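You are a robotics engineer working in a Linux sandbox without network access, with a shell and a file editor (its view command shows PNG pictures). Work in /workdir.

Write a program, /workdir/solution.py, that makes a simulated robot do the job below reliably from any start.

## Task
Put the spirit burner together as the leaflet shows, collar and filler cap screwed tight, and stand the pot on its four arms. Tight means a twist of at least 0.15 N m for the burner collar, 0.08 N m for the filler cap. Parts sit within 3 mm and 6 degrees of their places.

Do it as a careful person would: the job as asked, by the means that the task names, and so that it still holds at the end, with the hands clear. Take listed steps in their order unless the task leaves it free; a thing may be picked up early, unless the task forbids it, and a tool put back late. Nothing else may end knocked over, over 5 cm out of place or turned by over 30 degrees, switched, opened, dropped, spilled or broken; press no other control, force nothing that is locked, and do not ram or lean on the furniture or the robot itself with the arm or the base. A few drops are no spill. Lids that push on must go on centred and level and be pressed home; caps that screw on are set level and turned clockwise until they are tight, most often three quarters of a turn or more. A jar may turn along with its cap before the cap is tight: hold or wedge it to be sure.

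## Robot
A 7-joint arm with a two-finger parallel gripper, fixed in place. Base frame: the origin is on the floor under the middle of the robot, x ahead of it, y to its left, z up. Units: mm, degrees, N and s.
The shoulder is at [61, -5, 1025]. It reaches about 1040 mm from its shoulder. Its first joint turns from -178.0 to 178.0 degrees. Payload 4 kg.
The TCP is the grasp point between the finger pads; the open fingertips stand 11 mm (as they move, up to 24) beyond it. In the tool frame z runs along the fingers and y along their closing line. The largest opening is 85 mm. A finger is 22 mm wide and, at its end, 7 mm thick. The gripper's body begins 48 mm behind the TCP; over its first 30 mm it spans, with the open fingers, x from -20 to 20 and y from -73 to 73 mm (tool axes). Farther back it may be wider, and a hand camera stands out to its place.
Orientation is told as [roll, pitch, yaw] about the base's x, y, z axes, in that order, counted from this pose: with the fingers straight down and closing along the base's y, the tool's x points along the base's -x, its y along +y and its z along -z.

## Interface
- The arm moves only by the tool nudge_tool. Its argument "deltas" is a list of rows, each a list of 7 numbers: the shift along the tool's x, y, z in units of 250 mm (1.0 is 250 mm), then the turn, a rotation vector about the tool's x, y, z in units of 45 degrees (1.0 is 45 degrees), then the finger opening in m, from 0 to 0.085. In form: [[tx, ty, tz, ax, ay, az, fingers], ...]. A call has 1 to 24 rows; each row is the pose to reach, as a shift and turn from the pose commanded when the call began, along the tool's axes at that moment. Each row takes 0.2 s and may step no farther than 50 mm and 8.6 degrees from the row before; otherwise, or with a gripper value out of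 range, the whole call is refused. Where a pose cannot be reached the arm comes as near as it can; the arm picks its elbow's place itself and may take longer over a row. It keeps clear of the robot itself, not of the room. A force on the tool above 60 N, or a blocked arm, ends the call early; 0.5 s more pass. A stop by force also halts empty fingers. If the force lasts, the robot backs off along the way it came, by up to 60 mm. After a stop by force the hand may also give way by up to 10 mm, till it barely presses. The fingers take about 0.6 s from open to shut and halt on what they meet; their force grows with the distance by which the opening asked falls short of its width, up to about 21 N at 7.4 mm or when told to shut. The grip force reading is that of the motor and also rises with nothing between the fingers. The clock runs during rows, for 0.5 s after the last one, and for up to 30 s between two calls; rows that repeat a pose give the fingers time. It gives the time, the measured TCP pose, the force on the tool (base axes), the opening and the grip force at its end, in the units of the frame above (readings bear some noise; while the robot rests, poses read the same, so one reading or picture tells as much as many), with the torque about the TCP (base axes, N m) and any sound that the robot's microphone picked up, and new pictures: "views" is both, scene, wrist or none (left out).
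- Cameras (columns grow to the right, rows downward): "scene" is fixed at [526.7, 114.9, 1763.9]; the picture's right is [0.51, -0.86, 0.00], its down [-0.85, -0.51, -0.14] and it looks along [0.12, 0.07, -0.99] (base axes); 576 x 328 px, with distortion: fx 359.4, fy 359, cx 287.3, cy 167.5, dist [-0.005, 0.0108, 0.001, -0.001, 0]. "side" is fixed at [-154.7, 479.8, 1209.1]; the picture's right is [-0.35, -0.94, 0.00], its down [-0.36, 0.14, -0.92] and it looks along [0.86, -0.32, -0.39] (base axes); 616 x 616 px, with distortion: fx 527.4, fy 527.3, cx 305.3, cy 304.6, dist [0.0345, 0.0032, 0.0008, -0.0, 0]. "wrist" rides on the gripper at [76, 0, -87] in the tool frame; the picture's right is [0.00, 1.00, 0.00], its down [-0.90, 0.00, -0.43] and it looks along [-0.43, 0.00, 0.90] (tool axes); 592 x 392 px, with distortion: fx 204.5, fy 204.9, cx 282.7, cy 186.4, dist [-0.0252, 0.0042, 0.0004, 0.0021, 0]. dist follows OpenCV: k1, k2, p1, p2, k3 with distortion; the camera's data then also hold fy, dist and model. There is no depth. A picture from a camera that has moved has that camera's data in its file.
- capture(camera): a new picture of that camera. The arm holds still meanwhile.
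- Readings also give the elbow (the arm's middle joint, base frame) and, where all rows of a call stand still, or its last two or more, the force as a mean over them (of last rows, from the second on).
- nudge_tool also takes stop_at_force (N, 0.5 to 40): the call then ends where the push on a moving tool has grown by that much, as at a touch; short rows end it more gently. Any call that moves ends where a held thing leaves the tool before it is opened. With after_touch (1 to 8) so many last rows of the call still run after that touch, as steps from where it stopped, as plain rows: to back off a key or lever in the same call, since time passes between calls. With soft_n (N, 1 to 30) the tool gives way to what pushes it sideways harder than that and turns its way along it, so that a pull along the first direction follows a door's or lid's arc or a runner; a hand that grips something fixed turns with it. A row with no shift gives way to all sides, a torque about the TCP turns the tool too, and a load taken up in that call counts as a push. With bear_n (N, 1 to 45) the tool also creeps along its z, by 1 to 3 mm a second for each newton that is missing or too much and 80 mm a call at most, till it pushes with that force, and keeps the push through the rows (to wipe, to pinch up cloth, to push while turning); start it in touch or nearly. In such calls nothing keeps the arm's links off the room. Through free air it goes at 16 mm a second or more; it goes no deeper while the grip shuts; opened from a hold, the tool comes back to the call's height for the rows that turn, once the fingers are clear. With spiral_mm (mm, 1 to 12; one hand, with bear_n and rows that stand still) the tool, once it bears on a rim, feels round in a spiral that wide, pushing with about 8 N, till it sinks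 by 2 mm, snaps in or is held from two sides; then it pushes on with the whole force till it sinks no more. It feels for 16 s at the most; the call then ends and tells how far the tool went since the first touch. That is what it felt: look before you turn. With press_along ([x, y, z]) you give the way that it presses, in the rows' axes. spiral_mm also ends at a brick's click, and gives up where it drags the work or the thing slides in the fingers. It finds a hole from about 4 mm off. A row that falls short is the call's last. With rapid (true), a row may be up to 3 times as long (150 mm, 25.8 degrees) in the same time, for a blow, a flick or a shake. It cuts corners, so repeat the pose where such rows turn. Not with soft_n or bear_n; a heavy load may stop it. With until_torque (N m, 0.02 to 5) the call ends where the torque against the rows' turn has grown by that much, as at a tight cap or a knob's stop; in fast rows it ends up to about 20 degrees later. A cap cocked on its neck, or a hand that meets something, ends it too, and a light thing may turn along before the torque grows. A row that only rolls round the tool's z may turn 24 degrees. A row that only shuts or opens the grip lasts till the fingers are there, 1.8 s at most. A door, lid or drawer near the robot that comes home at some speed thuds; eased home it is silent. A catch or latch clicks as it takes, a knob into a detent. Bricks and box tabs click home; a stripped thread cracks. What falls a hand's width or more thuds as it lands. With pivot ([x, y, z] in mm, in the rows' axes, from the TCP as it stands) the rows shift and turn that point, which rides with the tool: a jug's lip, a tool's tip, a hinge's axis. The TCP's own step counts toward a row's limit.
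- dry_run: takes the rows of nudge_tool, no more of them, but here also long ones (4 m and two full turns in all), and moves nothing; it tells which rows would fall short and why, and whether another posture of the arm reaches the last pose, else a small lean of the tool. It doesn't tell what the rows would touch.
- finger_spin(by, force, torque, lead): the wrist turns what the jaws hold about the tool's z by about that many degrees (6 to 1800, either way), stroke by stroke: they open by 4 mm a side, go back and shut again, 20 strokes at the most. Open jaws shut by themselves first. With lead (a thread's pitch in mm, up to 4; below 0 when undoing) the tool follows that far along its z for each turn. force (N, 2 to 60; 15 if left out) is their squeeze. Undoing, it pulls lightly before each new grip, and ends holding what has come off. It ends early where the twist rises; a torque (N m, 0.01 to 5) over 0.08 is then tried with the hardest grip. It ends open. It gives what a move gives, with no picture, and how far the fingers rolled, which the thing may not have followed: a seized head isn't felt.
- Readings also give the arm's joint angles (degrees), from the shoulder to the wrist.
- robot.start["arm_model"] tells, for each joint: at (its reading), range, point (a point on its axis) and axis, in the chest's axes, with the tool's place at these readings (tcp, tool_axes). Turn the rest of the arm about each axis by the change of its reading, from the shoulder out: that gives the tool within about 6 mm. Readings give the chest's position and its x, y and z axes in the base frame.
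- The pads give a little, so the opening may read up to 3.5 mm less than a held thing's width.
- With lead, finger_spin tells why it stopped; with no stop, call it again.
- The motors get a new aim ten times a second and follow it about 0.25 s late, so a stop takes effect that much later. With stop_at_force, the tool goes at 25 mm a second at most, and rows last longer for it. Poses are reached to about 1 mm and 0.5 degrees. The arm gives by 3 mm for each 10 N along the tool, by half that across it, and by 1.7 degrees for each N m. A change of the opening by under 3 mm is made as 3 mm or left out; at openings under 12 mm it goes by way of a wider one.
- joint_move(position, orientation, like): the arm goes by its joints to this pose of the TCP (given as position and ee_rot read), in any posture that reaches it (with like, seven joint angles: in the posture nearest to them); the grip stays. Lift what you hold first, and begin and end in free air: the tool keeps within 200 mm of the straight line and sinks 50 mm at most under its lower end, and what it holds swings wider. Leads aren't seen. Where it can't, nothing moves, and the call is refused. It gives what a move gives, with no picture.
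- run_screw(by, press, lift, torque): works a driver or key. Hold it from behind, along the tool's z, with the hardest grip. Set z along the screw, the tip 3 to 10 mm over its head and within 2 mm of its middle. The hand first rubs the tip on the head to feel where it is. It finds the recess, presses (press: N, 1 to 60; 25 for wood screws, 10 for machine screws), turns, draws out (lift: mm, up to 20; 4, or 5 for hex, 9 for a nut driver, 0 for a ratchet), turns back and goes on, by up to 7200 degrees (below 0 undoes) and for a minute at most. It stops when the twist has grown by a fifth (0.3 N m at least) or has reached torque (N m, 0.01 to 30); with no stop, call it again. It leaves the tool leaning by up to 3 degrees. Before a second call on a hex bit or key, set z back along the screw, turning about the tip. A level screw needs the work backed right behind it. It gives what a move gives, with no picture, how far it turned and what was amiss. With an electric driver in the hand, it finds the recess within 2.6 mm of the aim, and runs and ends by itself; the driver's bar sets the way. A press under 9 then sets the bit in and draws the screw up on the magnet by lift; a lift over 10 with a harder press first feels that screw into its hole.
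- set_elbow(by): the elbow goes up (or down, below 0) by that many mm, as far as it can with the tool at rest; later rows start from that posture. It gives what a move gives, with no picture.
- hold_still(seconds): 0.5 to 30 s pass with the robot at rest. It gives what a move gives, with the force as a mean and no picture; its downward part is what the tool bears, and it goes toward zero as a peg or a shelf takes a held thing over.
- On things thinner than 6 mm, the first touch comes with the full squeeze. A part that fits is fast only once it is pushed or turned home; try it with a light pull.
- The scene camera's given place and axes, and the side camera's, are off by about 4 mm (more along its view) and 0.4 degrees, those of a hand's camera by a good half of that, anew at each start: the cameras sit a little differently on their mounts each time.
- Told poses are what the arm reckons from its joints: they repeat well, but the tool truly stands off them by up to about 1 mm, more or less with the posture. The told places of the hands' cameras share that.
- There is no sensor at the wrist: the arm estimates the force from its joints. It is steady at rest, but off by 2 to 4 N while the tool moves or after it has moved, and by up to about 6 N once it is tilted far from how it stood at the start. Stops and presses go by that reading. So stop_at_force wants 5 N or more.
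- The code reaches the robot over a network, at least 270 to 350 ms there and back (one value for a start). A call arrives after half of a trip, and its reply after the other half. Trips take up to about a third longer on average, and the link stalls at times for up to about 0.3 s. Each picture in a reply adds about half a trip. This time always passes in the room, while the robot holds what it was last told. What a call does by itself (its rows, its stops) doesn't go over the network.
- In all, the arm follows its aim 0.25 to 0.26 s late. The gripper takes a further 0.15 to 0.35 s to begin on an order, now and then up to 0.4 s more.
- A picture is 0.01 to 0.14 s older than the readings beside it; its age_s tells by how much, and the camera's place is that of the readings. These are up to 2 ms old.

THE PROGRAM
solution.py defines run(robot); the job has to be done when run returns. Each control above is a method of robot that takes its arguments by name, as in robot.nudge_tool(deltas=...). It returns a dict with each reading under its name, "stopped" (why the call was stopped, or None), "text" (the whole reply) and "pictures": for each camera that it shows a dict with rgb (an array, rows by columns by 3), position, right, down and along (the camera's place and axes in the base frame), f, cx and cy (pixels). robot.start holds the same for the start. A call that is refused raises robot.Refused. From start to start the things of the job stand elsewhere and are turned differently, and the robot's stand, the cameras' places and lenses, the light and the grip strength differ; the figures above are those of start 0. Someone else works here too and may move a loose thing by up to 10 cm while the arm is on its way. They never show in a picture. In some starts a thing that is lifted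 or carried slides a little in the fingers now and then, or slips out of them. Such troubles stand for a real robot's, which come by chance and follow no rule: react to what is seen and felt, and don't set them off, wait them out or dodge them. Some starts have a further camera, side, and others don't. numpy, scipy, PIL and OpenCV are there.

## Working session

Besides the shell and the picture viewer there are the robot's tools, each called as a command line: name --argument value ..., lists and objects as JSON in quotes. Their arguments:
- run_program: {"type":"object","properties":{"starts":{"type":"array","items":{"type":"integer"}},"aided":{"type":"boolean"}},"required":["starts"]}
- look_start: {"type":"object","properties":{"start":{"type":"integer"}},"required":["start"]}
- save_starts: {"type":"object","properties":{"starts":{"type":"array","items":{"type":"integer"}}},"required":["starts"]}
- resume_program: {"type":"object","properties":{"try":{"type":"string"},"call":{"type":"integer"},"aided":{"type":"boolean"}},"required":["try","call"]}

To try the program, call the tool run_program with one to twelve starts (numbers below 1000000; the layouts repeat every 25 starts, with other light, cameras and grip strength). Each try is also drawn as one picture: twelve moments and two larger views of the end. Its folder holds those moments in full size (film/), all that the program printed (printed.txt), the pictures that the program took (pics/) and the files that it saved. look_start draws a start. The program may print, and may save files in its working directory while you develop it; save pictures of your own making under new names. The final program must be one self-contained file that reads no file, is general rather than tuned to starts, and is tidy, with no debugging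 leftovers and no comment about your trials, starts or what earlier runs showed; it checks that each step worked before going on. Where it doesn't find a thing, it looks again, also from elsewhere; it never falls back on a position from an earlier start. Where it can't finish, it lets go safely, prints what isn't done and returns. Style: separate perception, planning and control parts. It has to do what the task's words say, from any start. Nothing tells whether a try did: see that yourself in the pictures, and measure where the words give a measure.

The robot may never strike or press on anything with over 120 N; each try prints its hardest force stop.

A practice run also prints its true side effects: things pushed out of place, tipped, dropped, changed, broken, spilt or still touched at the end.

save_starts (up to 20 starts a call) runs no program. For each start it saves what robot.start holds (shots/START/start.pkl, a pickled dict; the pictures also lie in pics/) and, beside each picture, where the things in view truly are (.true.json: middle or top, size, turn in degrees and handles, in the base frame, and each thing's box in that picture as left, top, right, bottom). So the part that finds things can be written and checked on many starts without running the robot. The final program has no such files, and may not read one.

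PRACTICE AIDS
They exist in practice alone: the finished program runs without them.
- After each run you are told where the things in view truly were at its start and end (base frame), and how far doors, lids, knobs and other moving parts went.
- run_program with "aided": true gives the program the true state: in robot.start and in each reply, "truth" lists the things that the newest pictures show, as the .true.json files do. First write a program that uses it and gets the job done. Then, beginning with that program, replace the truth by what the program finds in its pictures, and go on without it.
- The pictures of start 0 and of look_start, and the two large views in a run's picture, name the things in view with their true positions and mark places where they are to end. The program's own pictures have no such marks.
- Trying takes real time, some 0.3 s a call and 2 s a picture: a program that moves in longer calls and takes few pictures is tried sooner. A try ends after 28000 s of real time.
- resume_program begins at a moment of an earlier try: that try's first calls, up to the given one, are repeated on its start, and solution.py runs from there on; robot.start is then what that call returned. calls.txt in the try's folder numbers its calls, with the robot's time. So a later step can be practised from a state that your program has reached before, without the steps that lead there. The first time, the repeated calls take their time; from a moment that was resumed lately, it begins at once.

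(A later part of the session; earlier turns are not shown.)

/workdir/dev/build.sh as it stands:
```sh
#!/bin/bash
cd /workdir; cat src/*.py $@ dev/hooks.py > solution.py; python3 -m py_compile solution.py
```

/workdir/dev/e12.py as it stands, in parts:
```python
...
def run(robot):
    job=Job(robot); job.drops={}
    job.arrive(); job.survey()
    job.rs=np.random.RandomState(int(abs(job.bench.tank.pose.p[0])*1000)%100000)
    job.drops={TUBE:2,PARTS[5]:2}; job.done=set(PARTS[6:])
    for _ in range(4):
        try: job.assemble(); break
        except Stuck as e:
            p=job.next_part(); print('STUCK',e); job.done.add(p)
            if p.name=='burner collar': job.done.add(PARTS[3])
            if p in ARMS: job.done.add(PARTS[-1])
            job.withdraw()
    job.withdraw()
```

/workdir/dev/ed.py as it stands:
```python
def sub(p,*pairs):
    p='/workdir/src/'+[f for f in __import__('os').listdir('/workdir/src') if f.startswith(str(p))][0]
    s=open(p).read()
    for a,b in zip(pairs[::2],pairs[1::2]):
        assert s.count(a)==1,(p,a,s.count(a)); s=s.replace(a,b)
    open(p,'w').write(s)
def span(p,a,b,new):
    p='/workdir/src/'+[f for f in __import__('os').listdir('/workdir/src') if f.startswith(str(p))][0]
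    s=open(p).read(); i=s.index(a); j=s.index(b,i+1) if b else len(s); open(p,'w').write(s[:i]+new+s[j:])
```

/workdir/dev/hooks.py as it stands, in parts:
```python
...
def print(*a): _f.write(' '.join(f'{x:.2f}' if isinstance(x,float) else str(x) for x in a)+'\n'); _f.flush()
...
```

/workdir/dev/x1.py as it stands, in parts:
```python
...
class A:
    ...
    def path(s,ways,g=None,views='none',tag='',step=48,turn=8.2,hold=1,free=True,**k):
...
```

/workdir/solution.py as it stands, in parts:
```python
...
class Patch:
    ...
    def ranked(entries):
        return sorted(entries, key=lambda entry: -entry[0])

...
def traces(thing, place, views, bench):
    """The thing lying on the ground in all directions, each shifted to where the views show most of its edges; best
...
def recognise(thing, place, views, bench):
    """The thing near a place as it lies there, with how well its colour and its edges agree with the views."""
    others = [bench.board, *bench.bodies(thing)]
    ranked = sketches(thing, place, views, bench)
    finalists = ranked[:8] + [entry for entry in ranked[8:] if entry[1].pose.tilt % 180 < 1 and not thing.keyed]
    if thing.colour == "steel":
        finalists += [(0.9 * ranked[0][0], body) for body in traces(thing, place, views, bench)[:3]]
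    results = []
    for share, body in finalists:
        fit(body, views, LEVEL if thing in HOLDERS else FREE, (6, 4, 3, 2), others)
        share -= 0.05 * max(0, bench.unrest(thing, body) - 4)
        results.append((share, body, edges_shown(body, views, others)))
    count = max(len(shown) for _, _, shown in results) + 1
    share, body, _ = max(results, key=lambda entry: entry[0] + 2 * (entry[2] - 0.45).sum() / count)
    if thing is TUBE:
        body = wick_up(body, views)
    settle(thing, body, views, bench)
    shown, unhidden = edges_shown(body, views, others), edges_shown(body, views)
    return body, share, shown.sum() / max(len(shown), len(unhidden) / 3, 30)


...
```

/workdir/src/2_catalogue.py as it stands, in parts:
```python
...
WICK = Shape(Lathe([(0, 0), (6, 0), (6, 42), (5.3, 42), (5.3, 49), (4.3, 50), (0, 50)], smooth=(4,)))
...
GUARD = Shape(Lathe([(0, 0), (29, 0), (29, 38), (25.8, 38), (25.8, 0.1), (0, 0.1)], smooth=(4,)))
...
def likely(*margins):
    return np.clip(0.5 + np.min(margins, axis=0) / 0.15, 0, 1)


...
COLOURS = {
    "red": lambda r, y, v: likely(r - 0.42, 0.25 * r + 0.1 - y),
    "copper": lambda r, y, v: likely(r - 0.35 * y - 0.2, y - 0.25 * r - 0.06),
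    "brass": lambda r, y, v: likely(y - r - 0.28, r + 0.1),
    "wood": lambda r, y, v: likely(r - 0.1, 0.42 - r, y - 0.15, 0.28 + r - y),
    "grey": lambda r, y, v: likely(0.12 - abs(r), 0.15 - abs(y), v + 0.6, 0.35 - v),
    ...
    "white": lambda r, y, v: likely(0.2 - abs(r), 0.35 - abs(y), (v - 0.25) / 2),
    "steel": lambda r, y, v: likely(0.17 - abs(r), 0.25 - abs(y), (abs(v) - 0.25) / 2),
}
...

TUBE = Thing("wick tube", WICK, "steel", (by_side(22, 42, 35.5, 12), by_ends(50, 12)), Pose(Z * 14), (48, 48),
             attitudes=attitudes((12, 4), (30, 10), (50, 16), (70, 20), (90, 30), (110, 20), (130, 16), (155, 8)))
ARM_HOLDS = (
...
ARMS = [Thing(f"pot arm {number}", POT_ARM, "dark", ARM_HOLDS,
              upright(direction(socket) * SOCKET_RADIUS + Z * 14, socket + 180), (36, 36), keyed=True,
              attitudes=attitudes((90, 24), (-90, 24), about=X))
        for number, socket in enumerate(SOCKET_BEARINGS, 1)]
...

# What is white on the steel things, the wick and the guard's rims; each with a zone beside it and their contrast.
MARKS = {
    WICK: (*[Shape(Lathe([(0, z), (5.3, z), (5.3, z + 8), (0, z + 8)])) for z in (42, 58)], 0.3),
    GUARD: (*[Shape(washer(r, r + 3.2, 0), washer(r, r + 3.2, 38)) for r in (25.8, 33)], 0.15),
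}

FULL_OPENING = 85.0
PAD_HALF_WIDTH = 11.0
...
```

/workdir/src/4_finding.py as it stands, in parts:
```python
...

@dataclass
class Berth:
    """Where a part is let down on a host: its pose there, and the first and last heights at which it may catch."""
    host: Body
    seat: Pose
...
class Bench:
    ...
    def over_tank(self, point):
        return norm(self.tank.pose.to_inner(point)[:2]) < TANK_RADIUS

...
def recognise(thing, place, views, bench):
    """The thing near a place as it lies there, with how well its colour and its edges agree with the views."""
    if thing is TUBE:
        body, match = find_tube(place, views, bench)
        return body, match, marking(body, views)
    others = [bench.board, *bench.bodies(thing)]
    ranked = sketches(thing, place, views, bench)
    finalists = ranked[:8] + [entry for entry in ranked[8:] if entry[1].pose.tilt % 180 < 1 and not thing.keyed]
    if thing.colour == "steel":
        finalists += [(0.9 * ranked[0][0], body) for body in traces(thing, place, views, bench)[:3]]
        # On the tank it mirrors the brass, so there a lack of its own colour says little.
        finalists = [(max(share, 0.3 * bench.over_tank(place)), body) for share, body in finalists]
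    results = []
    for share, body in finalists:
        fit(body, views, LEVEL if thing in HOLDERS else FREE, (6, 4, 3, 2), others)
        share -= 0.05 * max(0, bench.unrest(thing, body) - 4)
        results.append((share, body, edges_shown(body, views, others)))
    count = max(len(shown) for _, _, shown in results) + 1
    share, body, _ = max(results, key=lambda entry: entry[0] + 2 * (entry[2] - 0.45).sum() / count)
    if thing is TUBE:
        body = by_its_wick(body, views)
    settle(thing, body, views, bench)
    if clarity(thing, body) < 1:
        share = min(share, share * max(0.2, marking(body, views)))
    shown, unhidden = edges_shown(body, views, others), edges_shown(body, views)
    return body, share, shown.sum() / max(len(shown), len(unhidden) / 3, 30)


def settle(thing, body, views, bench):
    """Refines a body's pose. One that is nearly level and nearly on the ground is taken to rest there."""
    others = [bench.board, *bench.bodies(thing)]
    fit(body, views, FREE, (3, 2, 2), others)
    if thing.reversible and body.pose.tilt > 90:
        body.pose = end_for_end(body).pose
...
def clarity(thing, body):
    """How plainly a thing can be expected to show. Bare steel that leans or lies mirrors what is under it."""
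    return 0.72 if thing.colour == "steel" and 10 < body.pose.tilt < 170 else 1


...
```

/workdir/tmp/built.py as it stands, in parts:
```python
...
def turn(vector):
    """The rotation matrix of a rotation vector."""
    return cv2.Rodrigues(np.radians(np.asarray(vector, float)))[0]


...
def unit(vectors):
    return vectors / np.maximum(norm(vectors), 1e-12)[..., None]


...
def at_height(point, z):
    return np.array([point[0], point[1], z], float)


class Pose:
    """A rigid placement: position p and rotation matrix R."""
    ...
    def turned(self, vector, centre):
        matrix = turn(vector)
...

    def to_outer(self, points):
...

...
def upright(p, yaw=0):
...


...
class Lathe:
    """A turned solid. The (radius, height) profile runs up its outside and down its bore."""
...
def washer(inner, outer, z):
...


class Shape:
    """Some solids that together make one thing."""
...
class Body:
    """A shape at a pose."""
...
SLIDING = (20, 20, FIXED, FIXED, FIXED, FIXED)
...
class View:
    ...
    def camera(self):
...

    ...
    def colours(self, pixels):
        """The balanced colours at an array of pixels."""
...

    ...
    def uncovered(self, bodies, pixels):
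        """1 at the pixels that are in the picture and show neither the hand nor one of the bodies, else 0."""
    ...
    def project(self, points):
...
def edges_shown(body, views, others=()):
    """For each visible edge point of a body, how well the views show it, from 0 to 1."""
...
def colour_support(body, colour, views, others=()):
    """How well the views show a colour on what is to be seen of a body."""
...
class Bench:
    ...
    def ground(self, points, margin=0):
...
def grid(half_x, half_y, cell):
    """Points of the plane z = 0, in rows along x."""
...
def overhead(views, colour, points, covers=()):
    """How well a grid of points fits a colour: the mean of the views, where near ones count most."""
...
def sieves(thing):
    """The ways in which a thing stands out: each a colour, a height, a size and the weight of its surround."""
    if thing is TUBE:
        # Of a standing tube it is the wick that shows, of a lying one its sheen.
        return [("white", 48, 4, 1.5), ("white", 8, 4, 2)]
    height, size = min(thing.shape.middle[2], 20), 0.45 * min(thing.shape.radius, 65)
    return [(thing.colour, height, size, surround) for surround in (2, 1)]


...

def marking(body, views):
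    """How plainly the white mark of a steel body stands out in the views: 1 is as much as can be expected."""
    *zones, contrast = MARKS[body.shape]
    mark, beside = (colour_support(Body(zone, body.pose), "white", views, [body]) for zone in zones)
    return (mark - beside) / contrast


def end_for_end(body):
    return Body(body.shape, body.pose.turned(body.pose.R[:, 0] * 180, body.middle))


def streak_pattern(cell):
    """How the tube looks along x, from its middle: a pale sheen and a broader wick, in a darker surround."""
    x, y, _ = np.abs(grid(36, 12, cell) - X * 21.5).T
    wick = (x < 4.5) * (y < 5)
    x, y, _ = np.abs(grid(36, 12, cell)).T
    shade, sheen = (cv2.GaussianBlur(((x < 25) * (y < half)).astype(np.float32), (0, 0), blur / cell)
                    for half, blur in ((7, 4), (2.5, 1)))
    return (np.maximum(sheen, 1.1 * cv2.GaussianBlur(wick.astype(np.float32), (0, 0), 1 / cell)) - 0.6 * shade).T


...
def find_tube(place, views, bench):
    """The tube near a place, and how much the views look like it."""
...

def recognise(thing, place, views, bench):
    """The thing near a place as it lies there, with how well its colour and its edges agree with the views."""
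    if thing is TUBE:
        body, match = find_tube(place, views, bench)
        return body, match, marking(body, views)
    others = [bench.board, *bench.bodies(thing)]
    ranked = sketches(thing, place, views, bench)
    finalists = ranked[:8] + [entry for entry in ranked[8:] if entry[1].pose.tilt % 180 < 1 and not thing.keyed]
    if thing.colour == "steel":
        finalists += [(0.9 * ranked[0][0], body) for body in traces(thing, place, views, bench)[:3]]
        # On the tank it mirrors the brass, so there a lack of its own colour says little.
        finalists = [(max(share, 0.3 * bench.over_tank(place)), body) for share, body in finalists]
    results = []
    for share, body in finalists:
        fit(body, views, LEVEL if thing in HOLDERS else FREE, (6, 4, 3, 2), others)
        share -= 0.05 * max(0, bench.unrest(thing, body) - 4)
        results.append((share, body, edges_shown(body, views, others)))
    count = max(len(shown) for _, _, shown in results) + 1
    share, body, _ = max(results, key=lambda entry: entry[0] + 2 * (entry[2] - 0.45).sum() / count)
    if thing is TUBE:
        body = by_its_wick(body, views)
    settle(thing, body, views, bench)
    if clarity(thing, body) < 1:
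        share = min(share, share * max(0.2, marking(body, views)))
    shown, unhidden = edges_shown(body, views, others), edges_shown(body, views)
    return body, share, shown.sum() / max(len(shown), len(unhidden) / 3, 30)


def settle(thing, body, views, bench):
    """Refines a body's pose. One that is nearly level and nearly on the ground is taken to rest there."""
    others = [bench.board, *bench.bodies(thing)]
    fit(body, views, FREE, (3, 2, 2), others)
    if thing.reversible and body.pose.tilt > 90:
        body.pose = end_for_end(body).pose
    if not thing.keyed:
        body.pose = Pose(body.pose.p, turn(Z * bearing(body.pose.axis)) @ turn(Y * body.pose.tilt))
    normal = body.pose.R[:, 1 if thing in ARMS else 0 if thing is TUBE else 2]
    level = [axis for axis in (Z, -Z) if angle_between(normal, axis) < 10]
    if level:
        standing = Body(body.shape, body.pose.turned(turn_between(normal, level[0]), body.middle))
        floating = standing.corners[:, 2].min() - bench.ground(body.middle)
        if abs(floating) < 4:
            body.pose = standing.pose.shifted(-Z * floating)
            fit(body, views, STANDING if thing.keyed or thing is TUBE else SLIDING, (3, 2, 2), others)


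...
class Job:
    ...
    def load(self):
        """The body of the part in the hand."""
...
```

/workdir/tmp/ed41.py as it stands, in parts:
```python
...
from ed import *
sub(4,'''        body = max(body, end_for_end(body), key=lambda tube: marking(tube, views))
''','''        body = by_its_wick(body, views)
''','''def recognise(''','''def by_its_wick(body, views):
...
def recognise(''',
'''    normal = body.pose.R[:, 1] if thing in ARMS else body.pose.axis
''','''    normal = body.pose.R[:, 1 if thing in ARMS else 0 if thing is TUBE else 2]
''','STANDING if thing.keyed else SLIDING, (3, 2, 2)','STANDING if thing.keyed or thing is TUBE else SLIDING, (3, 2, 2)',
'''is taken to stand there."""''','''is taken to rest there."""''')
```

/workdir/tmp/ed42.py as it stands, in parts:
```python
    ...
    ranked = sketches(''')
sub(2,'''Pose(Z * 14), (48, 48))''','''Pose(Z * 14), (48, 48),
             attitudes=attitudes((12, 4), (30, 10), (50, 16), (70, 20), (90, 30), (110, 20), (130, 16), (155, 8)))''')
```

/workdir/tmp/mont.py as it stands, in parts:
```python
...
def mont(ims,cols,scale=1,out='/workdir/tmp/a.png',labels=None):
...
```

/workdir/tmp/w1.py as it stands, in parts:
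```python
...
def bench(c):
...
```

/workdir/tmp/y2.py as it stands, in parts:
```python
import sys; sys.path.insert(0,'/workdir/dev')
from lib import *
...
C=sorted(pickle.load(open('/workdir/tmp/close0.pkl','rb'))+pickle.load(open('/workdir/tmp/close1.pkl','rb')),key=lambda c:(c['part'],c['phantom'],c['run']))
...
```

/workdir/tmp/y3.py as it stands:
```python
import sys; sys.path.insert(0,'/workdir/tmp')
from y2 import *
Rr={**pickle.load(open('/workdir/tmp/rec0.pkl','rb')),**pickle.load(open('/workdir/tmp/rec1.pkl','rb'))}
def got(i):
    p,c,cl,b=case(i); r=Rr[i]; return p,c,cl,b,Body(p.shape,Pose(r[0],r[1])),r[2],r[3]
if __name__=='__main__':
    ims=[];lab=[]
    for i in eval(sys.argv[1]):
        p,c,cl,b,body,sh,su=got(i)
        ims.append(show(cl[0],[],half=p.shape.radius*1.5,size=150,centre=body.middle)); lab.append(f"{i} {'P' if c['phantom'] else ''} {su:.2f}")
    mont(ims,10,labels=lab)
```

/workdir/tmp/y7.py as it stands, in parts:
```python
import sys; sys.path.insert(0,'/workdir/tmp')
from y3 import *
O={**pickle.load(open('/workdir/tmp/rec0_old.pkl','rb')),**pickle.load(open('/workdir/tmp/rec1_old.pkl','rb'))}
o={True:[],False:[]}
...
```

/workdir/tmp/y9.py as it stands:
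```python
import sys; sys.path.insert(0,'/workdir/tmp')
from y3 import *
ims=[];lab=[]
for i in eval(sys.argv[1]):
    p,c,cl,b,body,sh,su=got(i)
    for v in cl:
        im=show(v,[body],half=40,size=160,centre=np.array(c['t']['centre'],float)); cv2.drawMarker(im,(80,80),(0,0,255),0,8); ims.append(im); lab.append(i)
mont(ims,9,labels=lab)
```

```bash
cd /workdir && cat > tmp/ed43.py <<'P'
import sys; sys.path.insert(0,'/workdir/dev')
from ed import *
span(4,'def streak_pattern','def recognise(','''def lying_tube(place, views, bench):
    """The tube lying on the ground near a place, and how much the views look like it. Its edges are faint there; what
    shows is a pale sheen that ends in the broader wick, and a shade round both."""
    x, y, _ = np.moveaxis(grid(36, 12, 1), -1, 0)
    shade, sheen, wick = (cv2.GaussianBlur(np.float32((abs(x - middle) < length) & (abs(y) < width)), (0, 0), blur)
                          for middle, length, width, blur in ((0, 25, 7, 4), (0, 25, 3, 1.3), (21, 4.5, 5.5, 1)))
    pattern, found = np.maximum(sheen, 1.1 * wick) - 0.6 * shade, []
    for yaw in range(0, 360, 4):
        frame = upright(at_height(place, bench.ground(place) + 6), yaw)
        picture = overhead(views, "pale", frame.to_outer(grid(66, 42, 1) + Z * 2))
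        _, match, _, (column, row) = cv2.minMaxLoc(cv2.matchTemplate(picture, pattern, cv2.TM_CCOEFF_NORMED))
        found.append((Body(WICK, frame @ Pose((column - 30, row - 30, 0), turn(Y * 90)) @ Pose(-WICK.middle)), match))
    return max(found, key=lambda entry: entry[1])


''')
sub(4,'''    if thing is TUBE:
        body, match = find_tube(place, views, bench)
        return body, match, marking(body, views)
''','''    if thing is TUBE:  # X
        body, match = lying_tube(place, views, bench)  # X
        return body, match, marking(body, views)  # X
''','''        body = by_its_wick(body, views)
''','''        body = max(body, end_for_end(body), key=lambda tube: marking(tube, views))
''','''    normal = body.pose.R[:, 1 if thing in ARMS else 0 if thing is TUBE else 2]
''','''    normal = body.pose.R[:, 1] if thing in ARMS else body.pose.axis
''','STANDING if thing.keyed or thing is TUBE else SLIDING, (3, 2, 2)','STANDING if thing.keyed else SLIDING, (3, 2, 2)',
'''is taken to rest there."""''','''is taken to stand there."""''')
sub(2,'''Pose(Z * 14), (48, 48),
             attitudes=attitudes((12, 4), (30, 10), (50, 16), (70, 20), (90, 30), (110, 20), (130, 16), (155, 8)))''','''Pose(Z * 14), (48, 48))''',
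'''    "steel": lambda''','''    "pale": lambda r, y, v: likely((v - abs(r) - abs(y)) / 10),
    "steel": lambda''')
P
python3 tmp/ed43.py; time (python3 tmp/y2.py 0 > tmp/o0.txt 2>&1 &  python3 tmp/y2.py 1 > tmp/o1.txt 2>&1; wait); cat tmp/o0.txt tmp/o1.txt | tail -n 5; python3 tmp/y7.py | tail -n2
cat > tmp/y11.py <<'P'
import sys; sys.path.insert(0,'/workdir/tmp')
from y3 import *
O={**pickle.load(open('/workdir/tmp/rec0_old.pkl','rb')),**pickle.load(open('/workdir/tmp/rec1_old.pkl','rb'))}
for ph in (False,True):
    print(ph,' '.join(f"{i}:{Rr[i][2]:.2f}/{Rr[i][3]:.1f}/{O[i][3]:.2f}".replace('0.','.') for i in sorted(range(94),key=lambda i:Rr[i][2]) if C[i]['phantom']==ph))
P
python3 tmp/y11.py
```

```text
xy [ 1.39  2.09 18.13 29.98] |z| [ 0.32  0.97 14.67 42.83] tilt [ 0.  0.  1. 44.] support [-0.44  0.96  1.85]
bad [(5, 2.4, -4.1, 12), (15, 22.3, -42.8, 30), (40, 16.0, -35.7, 8), (51, 21.9, -0.1, 0), (52, 21.4, -38.7, 20), (53, 22.8, -31.7, 1), (55, 26.5, -37.1, 1), (58, 4.2, -9.1, 0), (59, 30.0, -23.1, 44), (60, 28.6, -41.5, 22)]
False 5:.43/1.8/.47 55:.46/-.2/.70 64:.50/2.1/.43 60:.50/.6/.76 40:.50/-.4/.39 59:.51/.1/.40 66:.52/2.1/.43 62:.52/2.1/.44 15:.53/.7/.76 47:.53/1.2/.28 46:.55/1.2/.33 13:.57/1.7/.48 1:.58/1.8/.58 0:.58/1.3/.38 58:.59/1.4/.45 52:.59/.9/.87 51:.60/.0/.61 63:.61/2.5/.47 35:.62/1.1/.37 61:.63/2.4/.46 41:.63/1.2/.77 53:.63/1.0/.75 65:.63/2.4/.46 7:.65/2.1/.52 56:.65/1.9/.38 20:.66/1.9/.45 50:.67/1.8/.51 24:.67/2.2/.54 6:.67/1.7/.42 26:.68/1.7/.51 34:.69/1.4/.39 18:.69/2.1/.48 8:.69/1.8/.49 17:.69/2.1/.61 11:.69/2.2/.57 9:.70/1.8/.57 39:.71/1.7/.58 37:.71/1.7/.45 44:.71/1.8/.50 45:.71/1.8/.40 28:.71/2.0/.51 54:.73/1.7/.76 49:.73/1.9/.53 16:.73/2.2/.61 43:.74/1.2/.65 22:.74/1.6/.36 23:.74/1.2/.32 29:.74/1.8/.39 14:.74/1.9/.51 48:.75/1.9/.50 21:.75/1.9/.32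 33:.76/2.5/.54 31:.76/1.9/.49 36:.76/2.1/.59 42:.76/1.4/.39 38:.77/1.7/.44 25:.77/2.2/.53 10:.79/2.3/.62 19:.79/1.9/.65 12:.80/2.0/.34 57:.81/2.0/.43 27:.81/2.7/.51 32:.85/2.2/.49 30:.85/2.3/.51 4:.87/2.1/.66 3:.87/2.1/.55 2:.89/2.2/.62
True 75:.34/.2/.37 77:.34/.1/.55 72:.37/-.1/.19 86:.39/.0/.26 78:.39/-.1/.51 69:.39/-.4/.42 68:.39/.0/.32 73:.39/.0/.27 70:.42/.2/.31 93:.43/-.0/.24 80:.43/1.0/.43 79:.44/.0/.36 67:.47/-.2/.36 81:.48/-.4/.45 74:.52/.9/.18 76:.55/.3/.35 87:.57/.2/.45 88:.57/.0/.41 89:.59/-.1/.37 71:.67/.0/.47 91:.70/1.6/.42 90:.70/1.7/.63 82:.76/.0/.33 85:.86/.0/.40 83:1.00/.0/.43 84:1.00/.0/.39 92:1.00/.0/.36
real	1m5.832s
user	1m59.384s
sys	0m1.473s
```

```bash
cd /workdir && sed -i '/# X$/d' src/4_finding.py && cat > tmp/ed44.py <<'P'
import sys; sys.path.insert(0,'/workdir/dev')
from ed import *
sub(4,'''        _, match, _, (column, row) = cv2.minMaxLoc(cv2.matchTemplate(picture, pattern, cv2.TM_CCOEFF_NORMED))
''','''        picture[::2] += 0.04  # A faint ruling keeps blank stretches from matching.
        _, match, _, (column, row) = cv2.minMaxLoc(cv2.matchTemplate(picture, pattern, cv2.TM_CCOEFF_NORMED))
''','''    return max(found, key=lambda entry: entry[1])
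''','''    body, match = max(found, key=lambda entry: entry[1])
    return body, match * np.clip(marking(body, views), 0, 1)
''','''    if clarity(thing, body) < 1:
        share = min(share, share * max(0.2, marking(body, views)))
    shown, unhidden = edges_shown(body, views, others), edges_shown(body, views)
    return body, share, shown.sum() / max(len(shown), len(unhidden) / 3, 30)
''','''    shown, unhidden = edges_shown(body, views, others), edges_shown(body, views)
    support = shown.sum() / max(len(shown), len(unhidden) / 3, 30)
    marked = np.clip(marking(body, views), 0.2, 1) if clarity(thing, body) < 1 else 1
    if thing is TUBE and not bench.over_tank(place):
        lying, match = lying_tube(place, views, bench)
        if match > support * marked:
            return lying, STEEL_SHARE, match
    return body, min(share, share * marked), support
''','max(share, 0.3 * bench.over_tank(place))','max(share, STEEL_SHARE * bench.over_tank(place))',
'''

@dataclass
class Berth:''','''
STEEL_SHARE = 0.3


@dataclass
class Berth:''')
sub(2,'for z in (42, 58)], 0.3)','for z in (42, 58)], 0.45)')
P
python3 tmp/ed44.py; time (python3 tmp/y2.py 0 > tmp/o0.txt 2>&1 &  python3 tmp/y2.py 1 > tmp/o1.txt 2>&1; wait); cat tmp/o0.txt tmp/o1.txt | tail -n 5; python3 tmp/y7.py; python3 tmp/y9.py "[0,21,22,34,35,46,5,13,51,64,40,59]"
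```

```text
phantom 67:- 68:- 69:-F 70:-F 71:-F 72:-F 73:-F 74:2F 75:- 76:-F 77:-F 78:-F 79:-F 80:3F 81:- 82:-F 83:- 84:-F 85:- 86:-F 87:- 88:-F 89:-F 90:0(0.30) 91:0(0.30) 92:-F 93:- 98:- 99:4 100:- 101:- 102:- 103:- 104:- 105:- 106:- 107:- 108:- 109:- 110:- 111:- 112:- 113:- 114:- 115:- 116:- 117:- 118:- 119:- 120:- 121:3 122:- 123:- 124:-
real 0:0 1:0 2:0 3:0 4:0 5:0 6:0 7:0 8:0 9:0 10:0 11:0 12:0F 13:0 14:0 15:0 16:0 17:0 18:0 19:0 20:0 21:0 22:0F 23:0F 24:0 25:0 26:0 27:0 28:0 29:0F 30:0 31:0 32:0 33:0 34:0 35:0 36:0 37:0 38:0 39:0 40:0 41:0 42:0 43:0 44:0 45:0 46:0F 47:0F 48:0 49:0 50:0 51:0 52:0 53:0 54:0 55:0 56:0 57:0 58:0 59:2(0.24) 60:0 61:0 62:0 63:0 64:0 65:0 66:0 94:-(0.10) 95:0 96:0 97:0
xy [1.19 1.72 2.34 5.96] |z| [ 0.32  0.79  1.48 12.01] tilt [  0.     0.     1.   109.63] support [0.39 0.49 0.7 ]
bad [(5, 2.4, -3.1, 12), (40, 6.0, -12.0, 49), (58, 2.8, -8.7, 5), (59, 4.5, -5.5, 110)]
real	1m56.868s
user	3m39.139s
sys	0m3.286s
```

View /workdir/tmp/a.png

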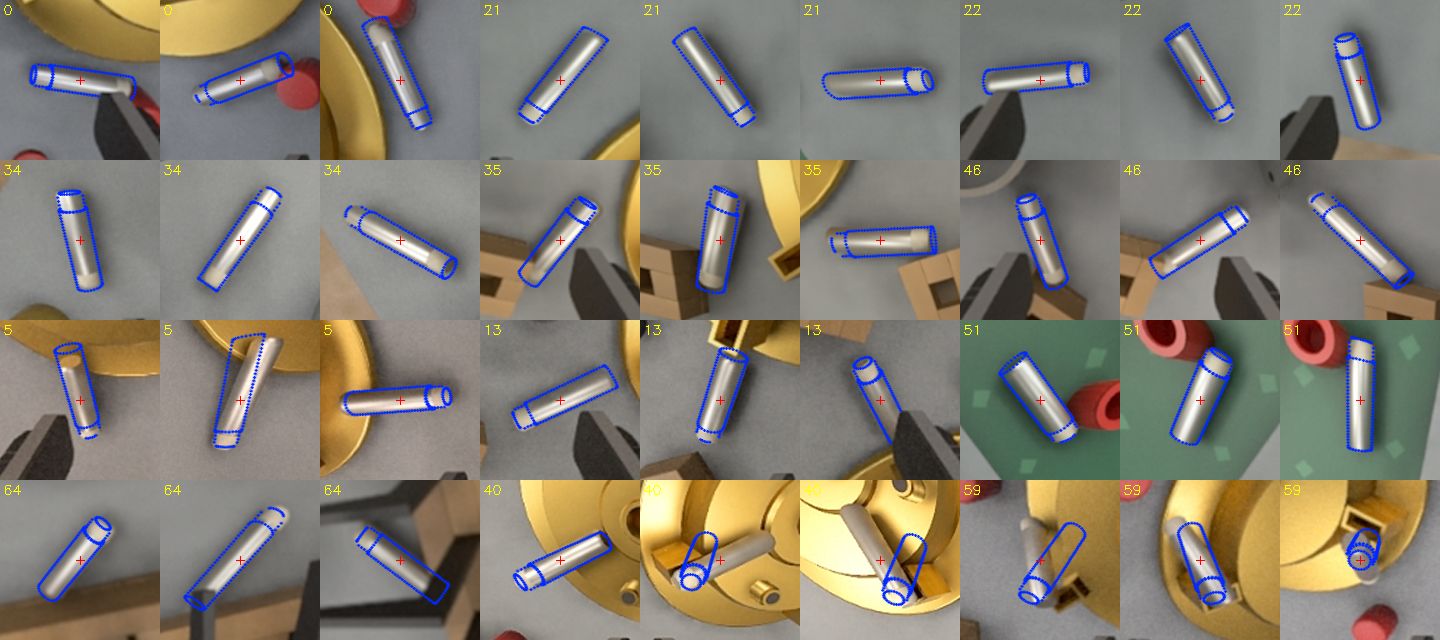

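```bash
cd /workdir && cat > tmp/y12.py <<'P'
import sys; sys.path.insert(0,'/workdir/tmp')
from y3 import *
ims=[];lab=[];F=[]
for i in [i for i in range(67) if i not in(40,59)]:
    p,c,cl,b,body,sh,su=got(i); pose=body.pose; ps=[]; f=[]
    for v in cl:
        side=unit(np.cross(pose.axis,v.camera.p-pose.p))
        A=np.arange(-8,58,.5);B=np.arange(-9,9.1,.5)
        px=v.project(pose.p+A[None,:,None]*pose.axis+B[:,None,None]*side); col=v.colours(px); ps.append(col)
        ok=v.uncovered((),px)>0; L=np.log(col.clip(0)+8); e=[]
        for z in (46,4):
            m=(abs(A-z)<3)[None]&(abs(B)<3.6)[:,None]&ok
            e.append((np.median(L[m][:,0]-L[m][:,2]),np.percentile(L[m].min(-1),15),L[m].min(-1).std()) if m.sum()>20 else (np.nan,)*3)
        f.append(np.subtract(*e))
    F.append((i,*np.nanmean(f,0)))
    ims.append(np.vstack(ps).clip(0,255).astype(np.uint8)[...,::-1]); lab.append(i)
mont(ims,11,labels=lab)
print(' '.join(f'{i}:{a*100:.0f}/{b*100:.0f}/{c*100:.0f}' for i,a,b,c in F))
P
python3 tmp/y12.py
```

```text
0:-16/56/-6 1:9/64/-37 2:5/42/-7 3:5/39/-4 4:6/45/-7 5:-63/121/-30 6:9/14/-15 7:7/33/-12 8:10/17/-16 9:8/33/-7 10:12/22/-18 11:6/50/-11 12:11/19/-14 13:5/46/-13 14:6/40/-13 15:6/38/-13 16:7/43/-18 17:8/29/-17 18:8/27/-18 19:8/36/-17 20:5/38/-1 21:8/27/-13 22:9/23/-19 23:-13/3/11 24:-7/50/-2 25:2/55/-5 26:8/14/-1 27:5/56/-10 28:9/24/-14 29:10/14/-12 30:6/44/-12 31:10/13/-12 32:7/46/-11 33:6/41/-5 34:-13/-2/10 35:-15/13/9 36:5/45/-11 37:10/29/-22 38:8/36/-22 39:9/29/-21 41:4/19/0 42:5/26/-6 43:11/25/-16 44:12/23/-17 45:9/30/-17 46:-25/46/-2 47:-20/30/1 48:7/40/-13 49:12/28/-23 50:12/42/-23 51:13/30/-22 52:8/33/-5 53:6/72/-27 54:12/24/-20 55:-0/60/-15 56:4/39/-8 57:4/50/-15 58:-40/110/-6 60:8/40/-9 61:10/67/-15 62:4/99/4 63:11/59/-14 64:3/103/4 65:10/63/-15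 66:4/100/4
```

View /workdir/tmp/a.png

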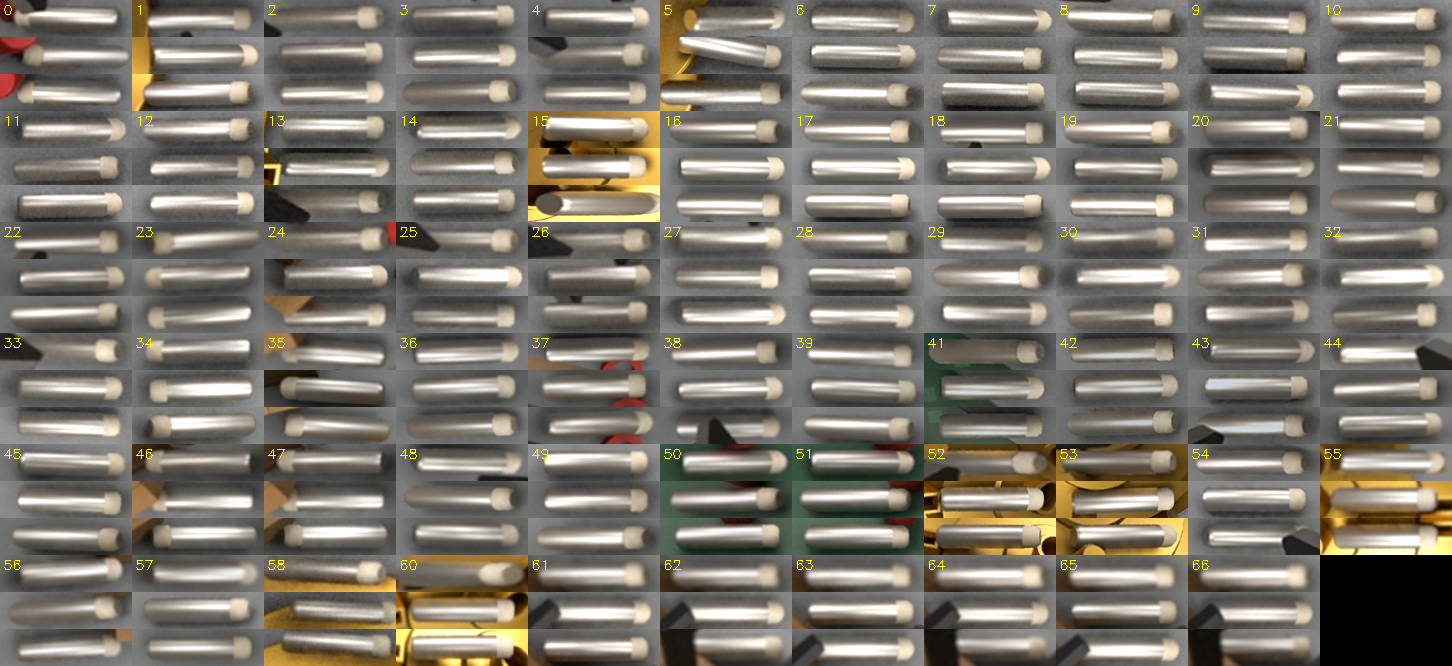

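```bash
cd /workdir && cat > tmp/y13.py <<'P'
import sys; sys.path.insert(0,'/workdir/tmp')
from y3 import *
rev={0,23,34,35,46,47}
G=[got(i) for i in range(94)]
mark,halo,_=MARKS[WICK]
for nm,f in dict(a=lambda r,y,v: likely(2*(r+y-.14),.36-r-y,(v-.15)/2),b=lambda r,y,v: likely(2*(r+y-.14),.4-r-y,(v-.2)/2,.14-r),c=lambda r,y,v: likely(3*(y-.085),.3-y,(v-.15)/2,.15-abs(r)),d=lambda r,y,v: likely(3*(y-.07),.28-y,(v-.2)/2,.15-abs(r))).items():
    COLOURS['cream']=f; D=[];M=[];Ph=[]
    for i in range(94):
        if i in(40,59,90,91): continue
        p,c,cl,b,body,sh,su=G[i]
        if i in rev: body=end_for_end(body)
        cs=lambda z,bd:colour_support(Body(z,bd.pose),'cream',cl,[bd])
        e=end_for_end(body)
        if i<67: D.append((round(cs(mark,body)-cs(mark,e),2),i)); M.append((round(cs(mark,body)-cs(halo,body),2),i))
        else: Ph.append((round(max(cs(mark,x)-cs(halo,x) for x in(body,e)),2),i))
    s=lambda L:' '.join(f'{i}:{a:.2f}' for a,i in L)
    print(nm,'end',s(sorted(D)[:7]),'med',np.median([d[0] for d in D]),'\n  mark',s(sorted(M)[:7]),'med',np.median([d[0] for d in M]),'\n  phantom',s(sorted(Ph)[-5:]))
P
python3 tmp/y13.py
```

```text
a end 46:0.24 35:0.26 47:0.28 0:0.30 41:0.36 58:0.39 42:0.40 med 0.56 
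  mark 46:0.24 35:0.27 47:0.28 0:0.30 58:0.36 41:0.38 42:0.41 med 0.59 
  phantom 69:0.07 82:0.15 74:0.24 80:0.25 92:0.59
b end 46:0.19 35:0.21 0:0.23 47:0.23 41:0.32 23:0.35 58:0.35 med 0.52 
  mark 46:0.19 35:0.22 47:0.23 0:0.24 41:0.33 58:0.33 23:0.36 med 0.54 
  phantom 76:0.09 81:0.09 82:0.12 74:0.17 80:0.28
c end 46:0.24 35:0.26 0:0.28 47:0.28 41:0.39 58:0.39 23:0.41 med 0.57 
  mark 46:0.24 35:0.27 0:0.29 47:0.29 58:0.36 41:0.41 23:0.42 med 0.6 
  phantom 89:0.05 93:0.05 74:0.15 80:0.17 82:0.17
d end 46:0.17 35:0.19 47:0.20 0:0.23 23:0.34 41:0.34 34:0.39 med 0.56 
  mark 46:0.19 35:0.22 47:0.23 0:0.25 58:0.36 23:0.37 41:0.38 med 0.59 
  phantom 89:0.09 93:0.16 82:0.19 74:0.20 80:0.25
```

```bash
cd /workdir && cat > tmp/ed45.py <<'P'
import sys; sys.path.insert(0,'/workdir/dev')
from ed import *
span(2,'# What is white on the steel','FULL_OPENING =','''# The light marks on the steel things, the wick and the guard's rims: colour, mark, a zone beside it and their contrast.
MARKS = {
    WICK: ("cream", *[Shape(Lathe([(0, z), (5.3, z), (5.3, z + 8), (0, z + 8)])) for z in (42, 58)], 0.33),
    GUARD: ("white", *[Shape(washer(r, r + 3.2, 0), washer(r, r + 3.2, 38)) for r in (25.8, 33)], 0.15),
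}

''')
sub(2,'''    "pale": lambda''','''    "cream": lambda r, y, v: likely(3 * (y - 0.085), 0.3 - y, (v - 0.15) / 2, 0.15 - abs(r)),
    "pale": lambda''')
span(4,'def marking','def lying_tube','''def marking(body, views):
    """How plainly the light mark of a steel body stands out in the views: 1 is as much as can be expected."""
    colour, *zones, contrast = MARKS[body.shape]
    mark, beside = (colour_support(Body(zone, body.pose), colour, views, [body]) for zone in zones)
    return (mark - beside) / contrast


def end_for_end(body):
    return Body(body.shape, body.pose.turned(body.pose.R[:, 0] * 180, body.middle))


def right_way_round(tube, views):
    """The tube's body, turned end for end if the views show the wick at its other end."""
    return max(tube, end_for_end(tube), key=lambda body: marking(body, views))


''')
sub(4,'''        body = max(body, end_for_end(body), key=lambda tube: marking(tube, views))
''','''        body = right_way_round(body, views)
''','''    return body, match * np.clip''','''    body = right_way_round(body, views)
    return body, match * np.clip''')
P
python3 tmp/ed45.py; (python3 tmp/y2.py 0 > tmp/o0.txt 2>&1 &  python3 tmp/y2.py 1 > tmp/o1.txt 2>&1; wait); cat tmp/o0.txt tmp/o1.txt | tail -n 5; python3 tmp/y7.py | sed 's/ [0-9]*:0 / /g;s/ [0-9]*:0 / /g;s/ [0-9]*:-F\?//g'; python3 tmp/y12.py | tr ' ' '\n' | grep ':-' | tr '\n' ' '; sed -i 's/02\[0-8\]/02[0-9]/' tmp/x7.py; timeout 400 python3 tmp/x7.py | tail -n1
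```

```text
phantom 74:4F 90:0(0.30) 91:0(0.30) 99:4 121:3
real 0:0F 4:0 8:0 12:0F 16:0 20:0 22:0F 26:0 29:0F 33:0 34:0F 35:0F 39:0 43:0 47:0 51:0 55:0(0.06) 63:0(0.10) 97:0
xy [1.19 1.72 2.34 5.96] |z| [ 0.32  0.79  1.48 12.01] tilt [  0.     0.     1.   109.63] support [0.39 0.5  0.71]
bad [(5, 2.4, -3.1, 12), (40, 6.0, -12.0, 49), (58, 2.8, -8.7, 5), (59, 4.5, -5.5, 110)]
5:-63/121/-30 24:-7/50/-2 55:-0/60/-15 58:-40/110/-6 101 029_start259 wind guard [-120.   39.   20.] 0 3
```

```bash
cd /workdir && (python3 tmp/x8.py 0 > tmp/o0.txt 2>&1 &  python3 tmp/x8.py 1 > tmp/o1.txt 2>&1; wait); cat tmp/o0.txt tmp/o1.txt | wc -l
```

```text
Still running in the background as job /tmp/bash_jobs.1000/15e8a51aa003 (pid 14124).
```

```bash
cd /workdir && cat tmp/o0.txt tmp/o1.txt | sort -n | awk '{n++} /MISSING|Error|\| e([7-9]|[0-9][0-9]+) |close e([7-9]|[0-9][0-9]+) /{print} END{print n}'
```

```text
69 253 tube [-37 -35  42] 82 | e1 t81 close e19 t20 0.07 0.49 51s
89 257 guard [ 231 -430 -707] 90 | MISSING 41s
90 257 guard [ 231 -430 -707] 90 | e767 t5 30s
94 258 guard [-376  129   18] 90 | e348 t84 28s
95 258 guard [-376  129   18] 90 | e368 t90 29s
102
```

```bash
cd /workdir && cat > tmp/ed46.py <<'P'
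import sys; sys.path.insert(0,'/workdir/dev')
from ed import *
sub(4,'''        finalists += [(0.9 * ranked[0][0], body) for body in traces(thing, place, views, bench)[:3]]
''','''        last_seen = [replace(body) for known, body in bench.loose.items() if known is thing]
        finalists += [(0.9 * ranked[0][0], body) for body in traces(thing, place, views, bench)[:3] + last_seen]
''')
P
python3 tmp/ed46.py; python3 tmp/x8.py 0 69; python3 tmp/x3.py 5 5 2>&1 | tail -n 4 | cut -c1-200; sed -i 's/job.drops={TUBE:2,PARTS\[5\]:2}; job.done=set(PARTS\[6:\])/job.drops={TUBE:3}; job.done=set(PARTS[1:])/' dev/e12.py; dev/build.sh dev/e12.py; tail -n 14 solution.py | head -n 6
```

```text
69 253 tube [-37 -35  42] 82 | e1 t81 close e1 t82 0.30 0.84 59s
wind guard 0 of 225 286 s
    t=dev_truth(part,body)
    return f"at {body.middle.round(1)} tilt {body.pose.tilt:.0f}" if t is None else f"err {(body.middle-t['centre']).round(1)} tilt {body.pose.tilt:.0f}/{t['tilt']}"+(' !!!' if norm(body.middle-t['centre'])>6 else '')
def dev_stock(job):
    print('   stock:',' | '.join(th.name.split()[-1]+' '+dev_err(th,b) for th,b in job.bench.loose.items() if '!' in dev_err(th,b) or not TRUTH),'MISSING',[p.name for p in PARTS if p not in job.bench.loose and p not in job.bench.seated])
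def dev_found(job,part,body,share,support): print('   FOUND',part.name,dev_err(part,body),float(share),float(support))
def dev_hand(job):
```

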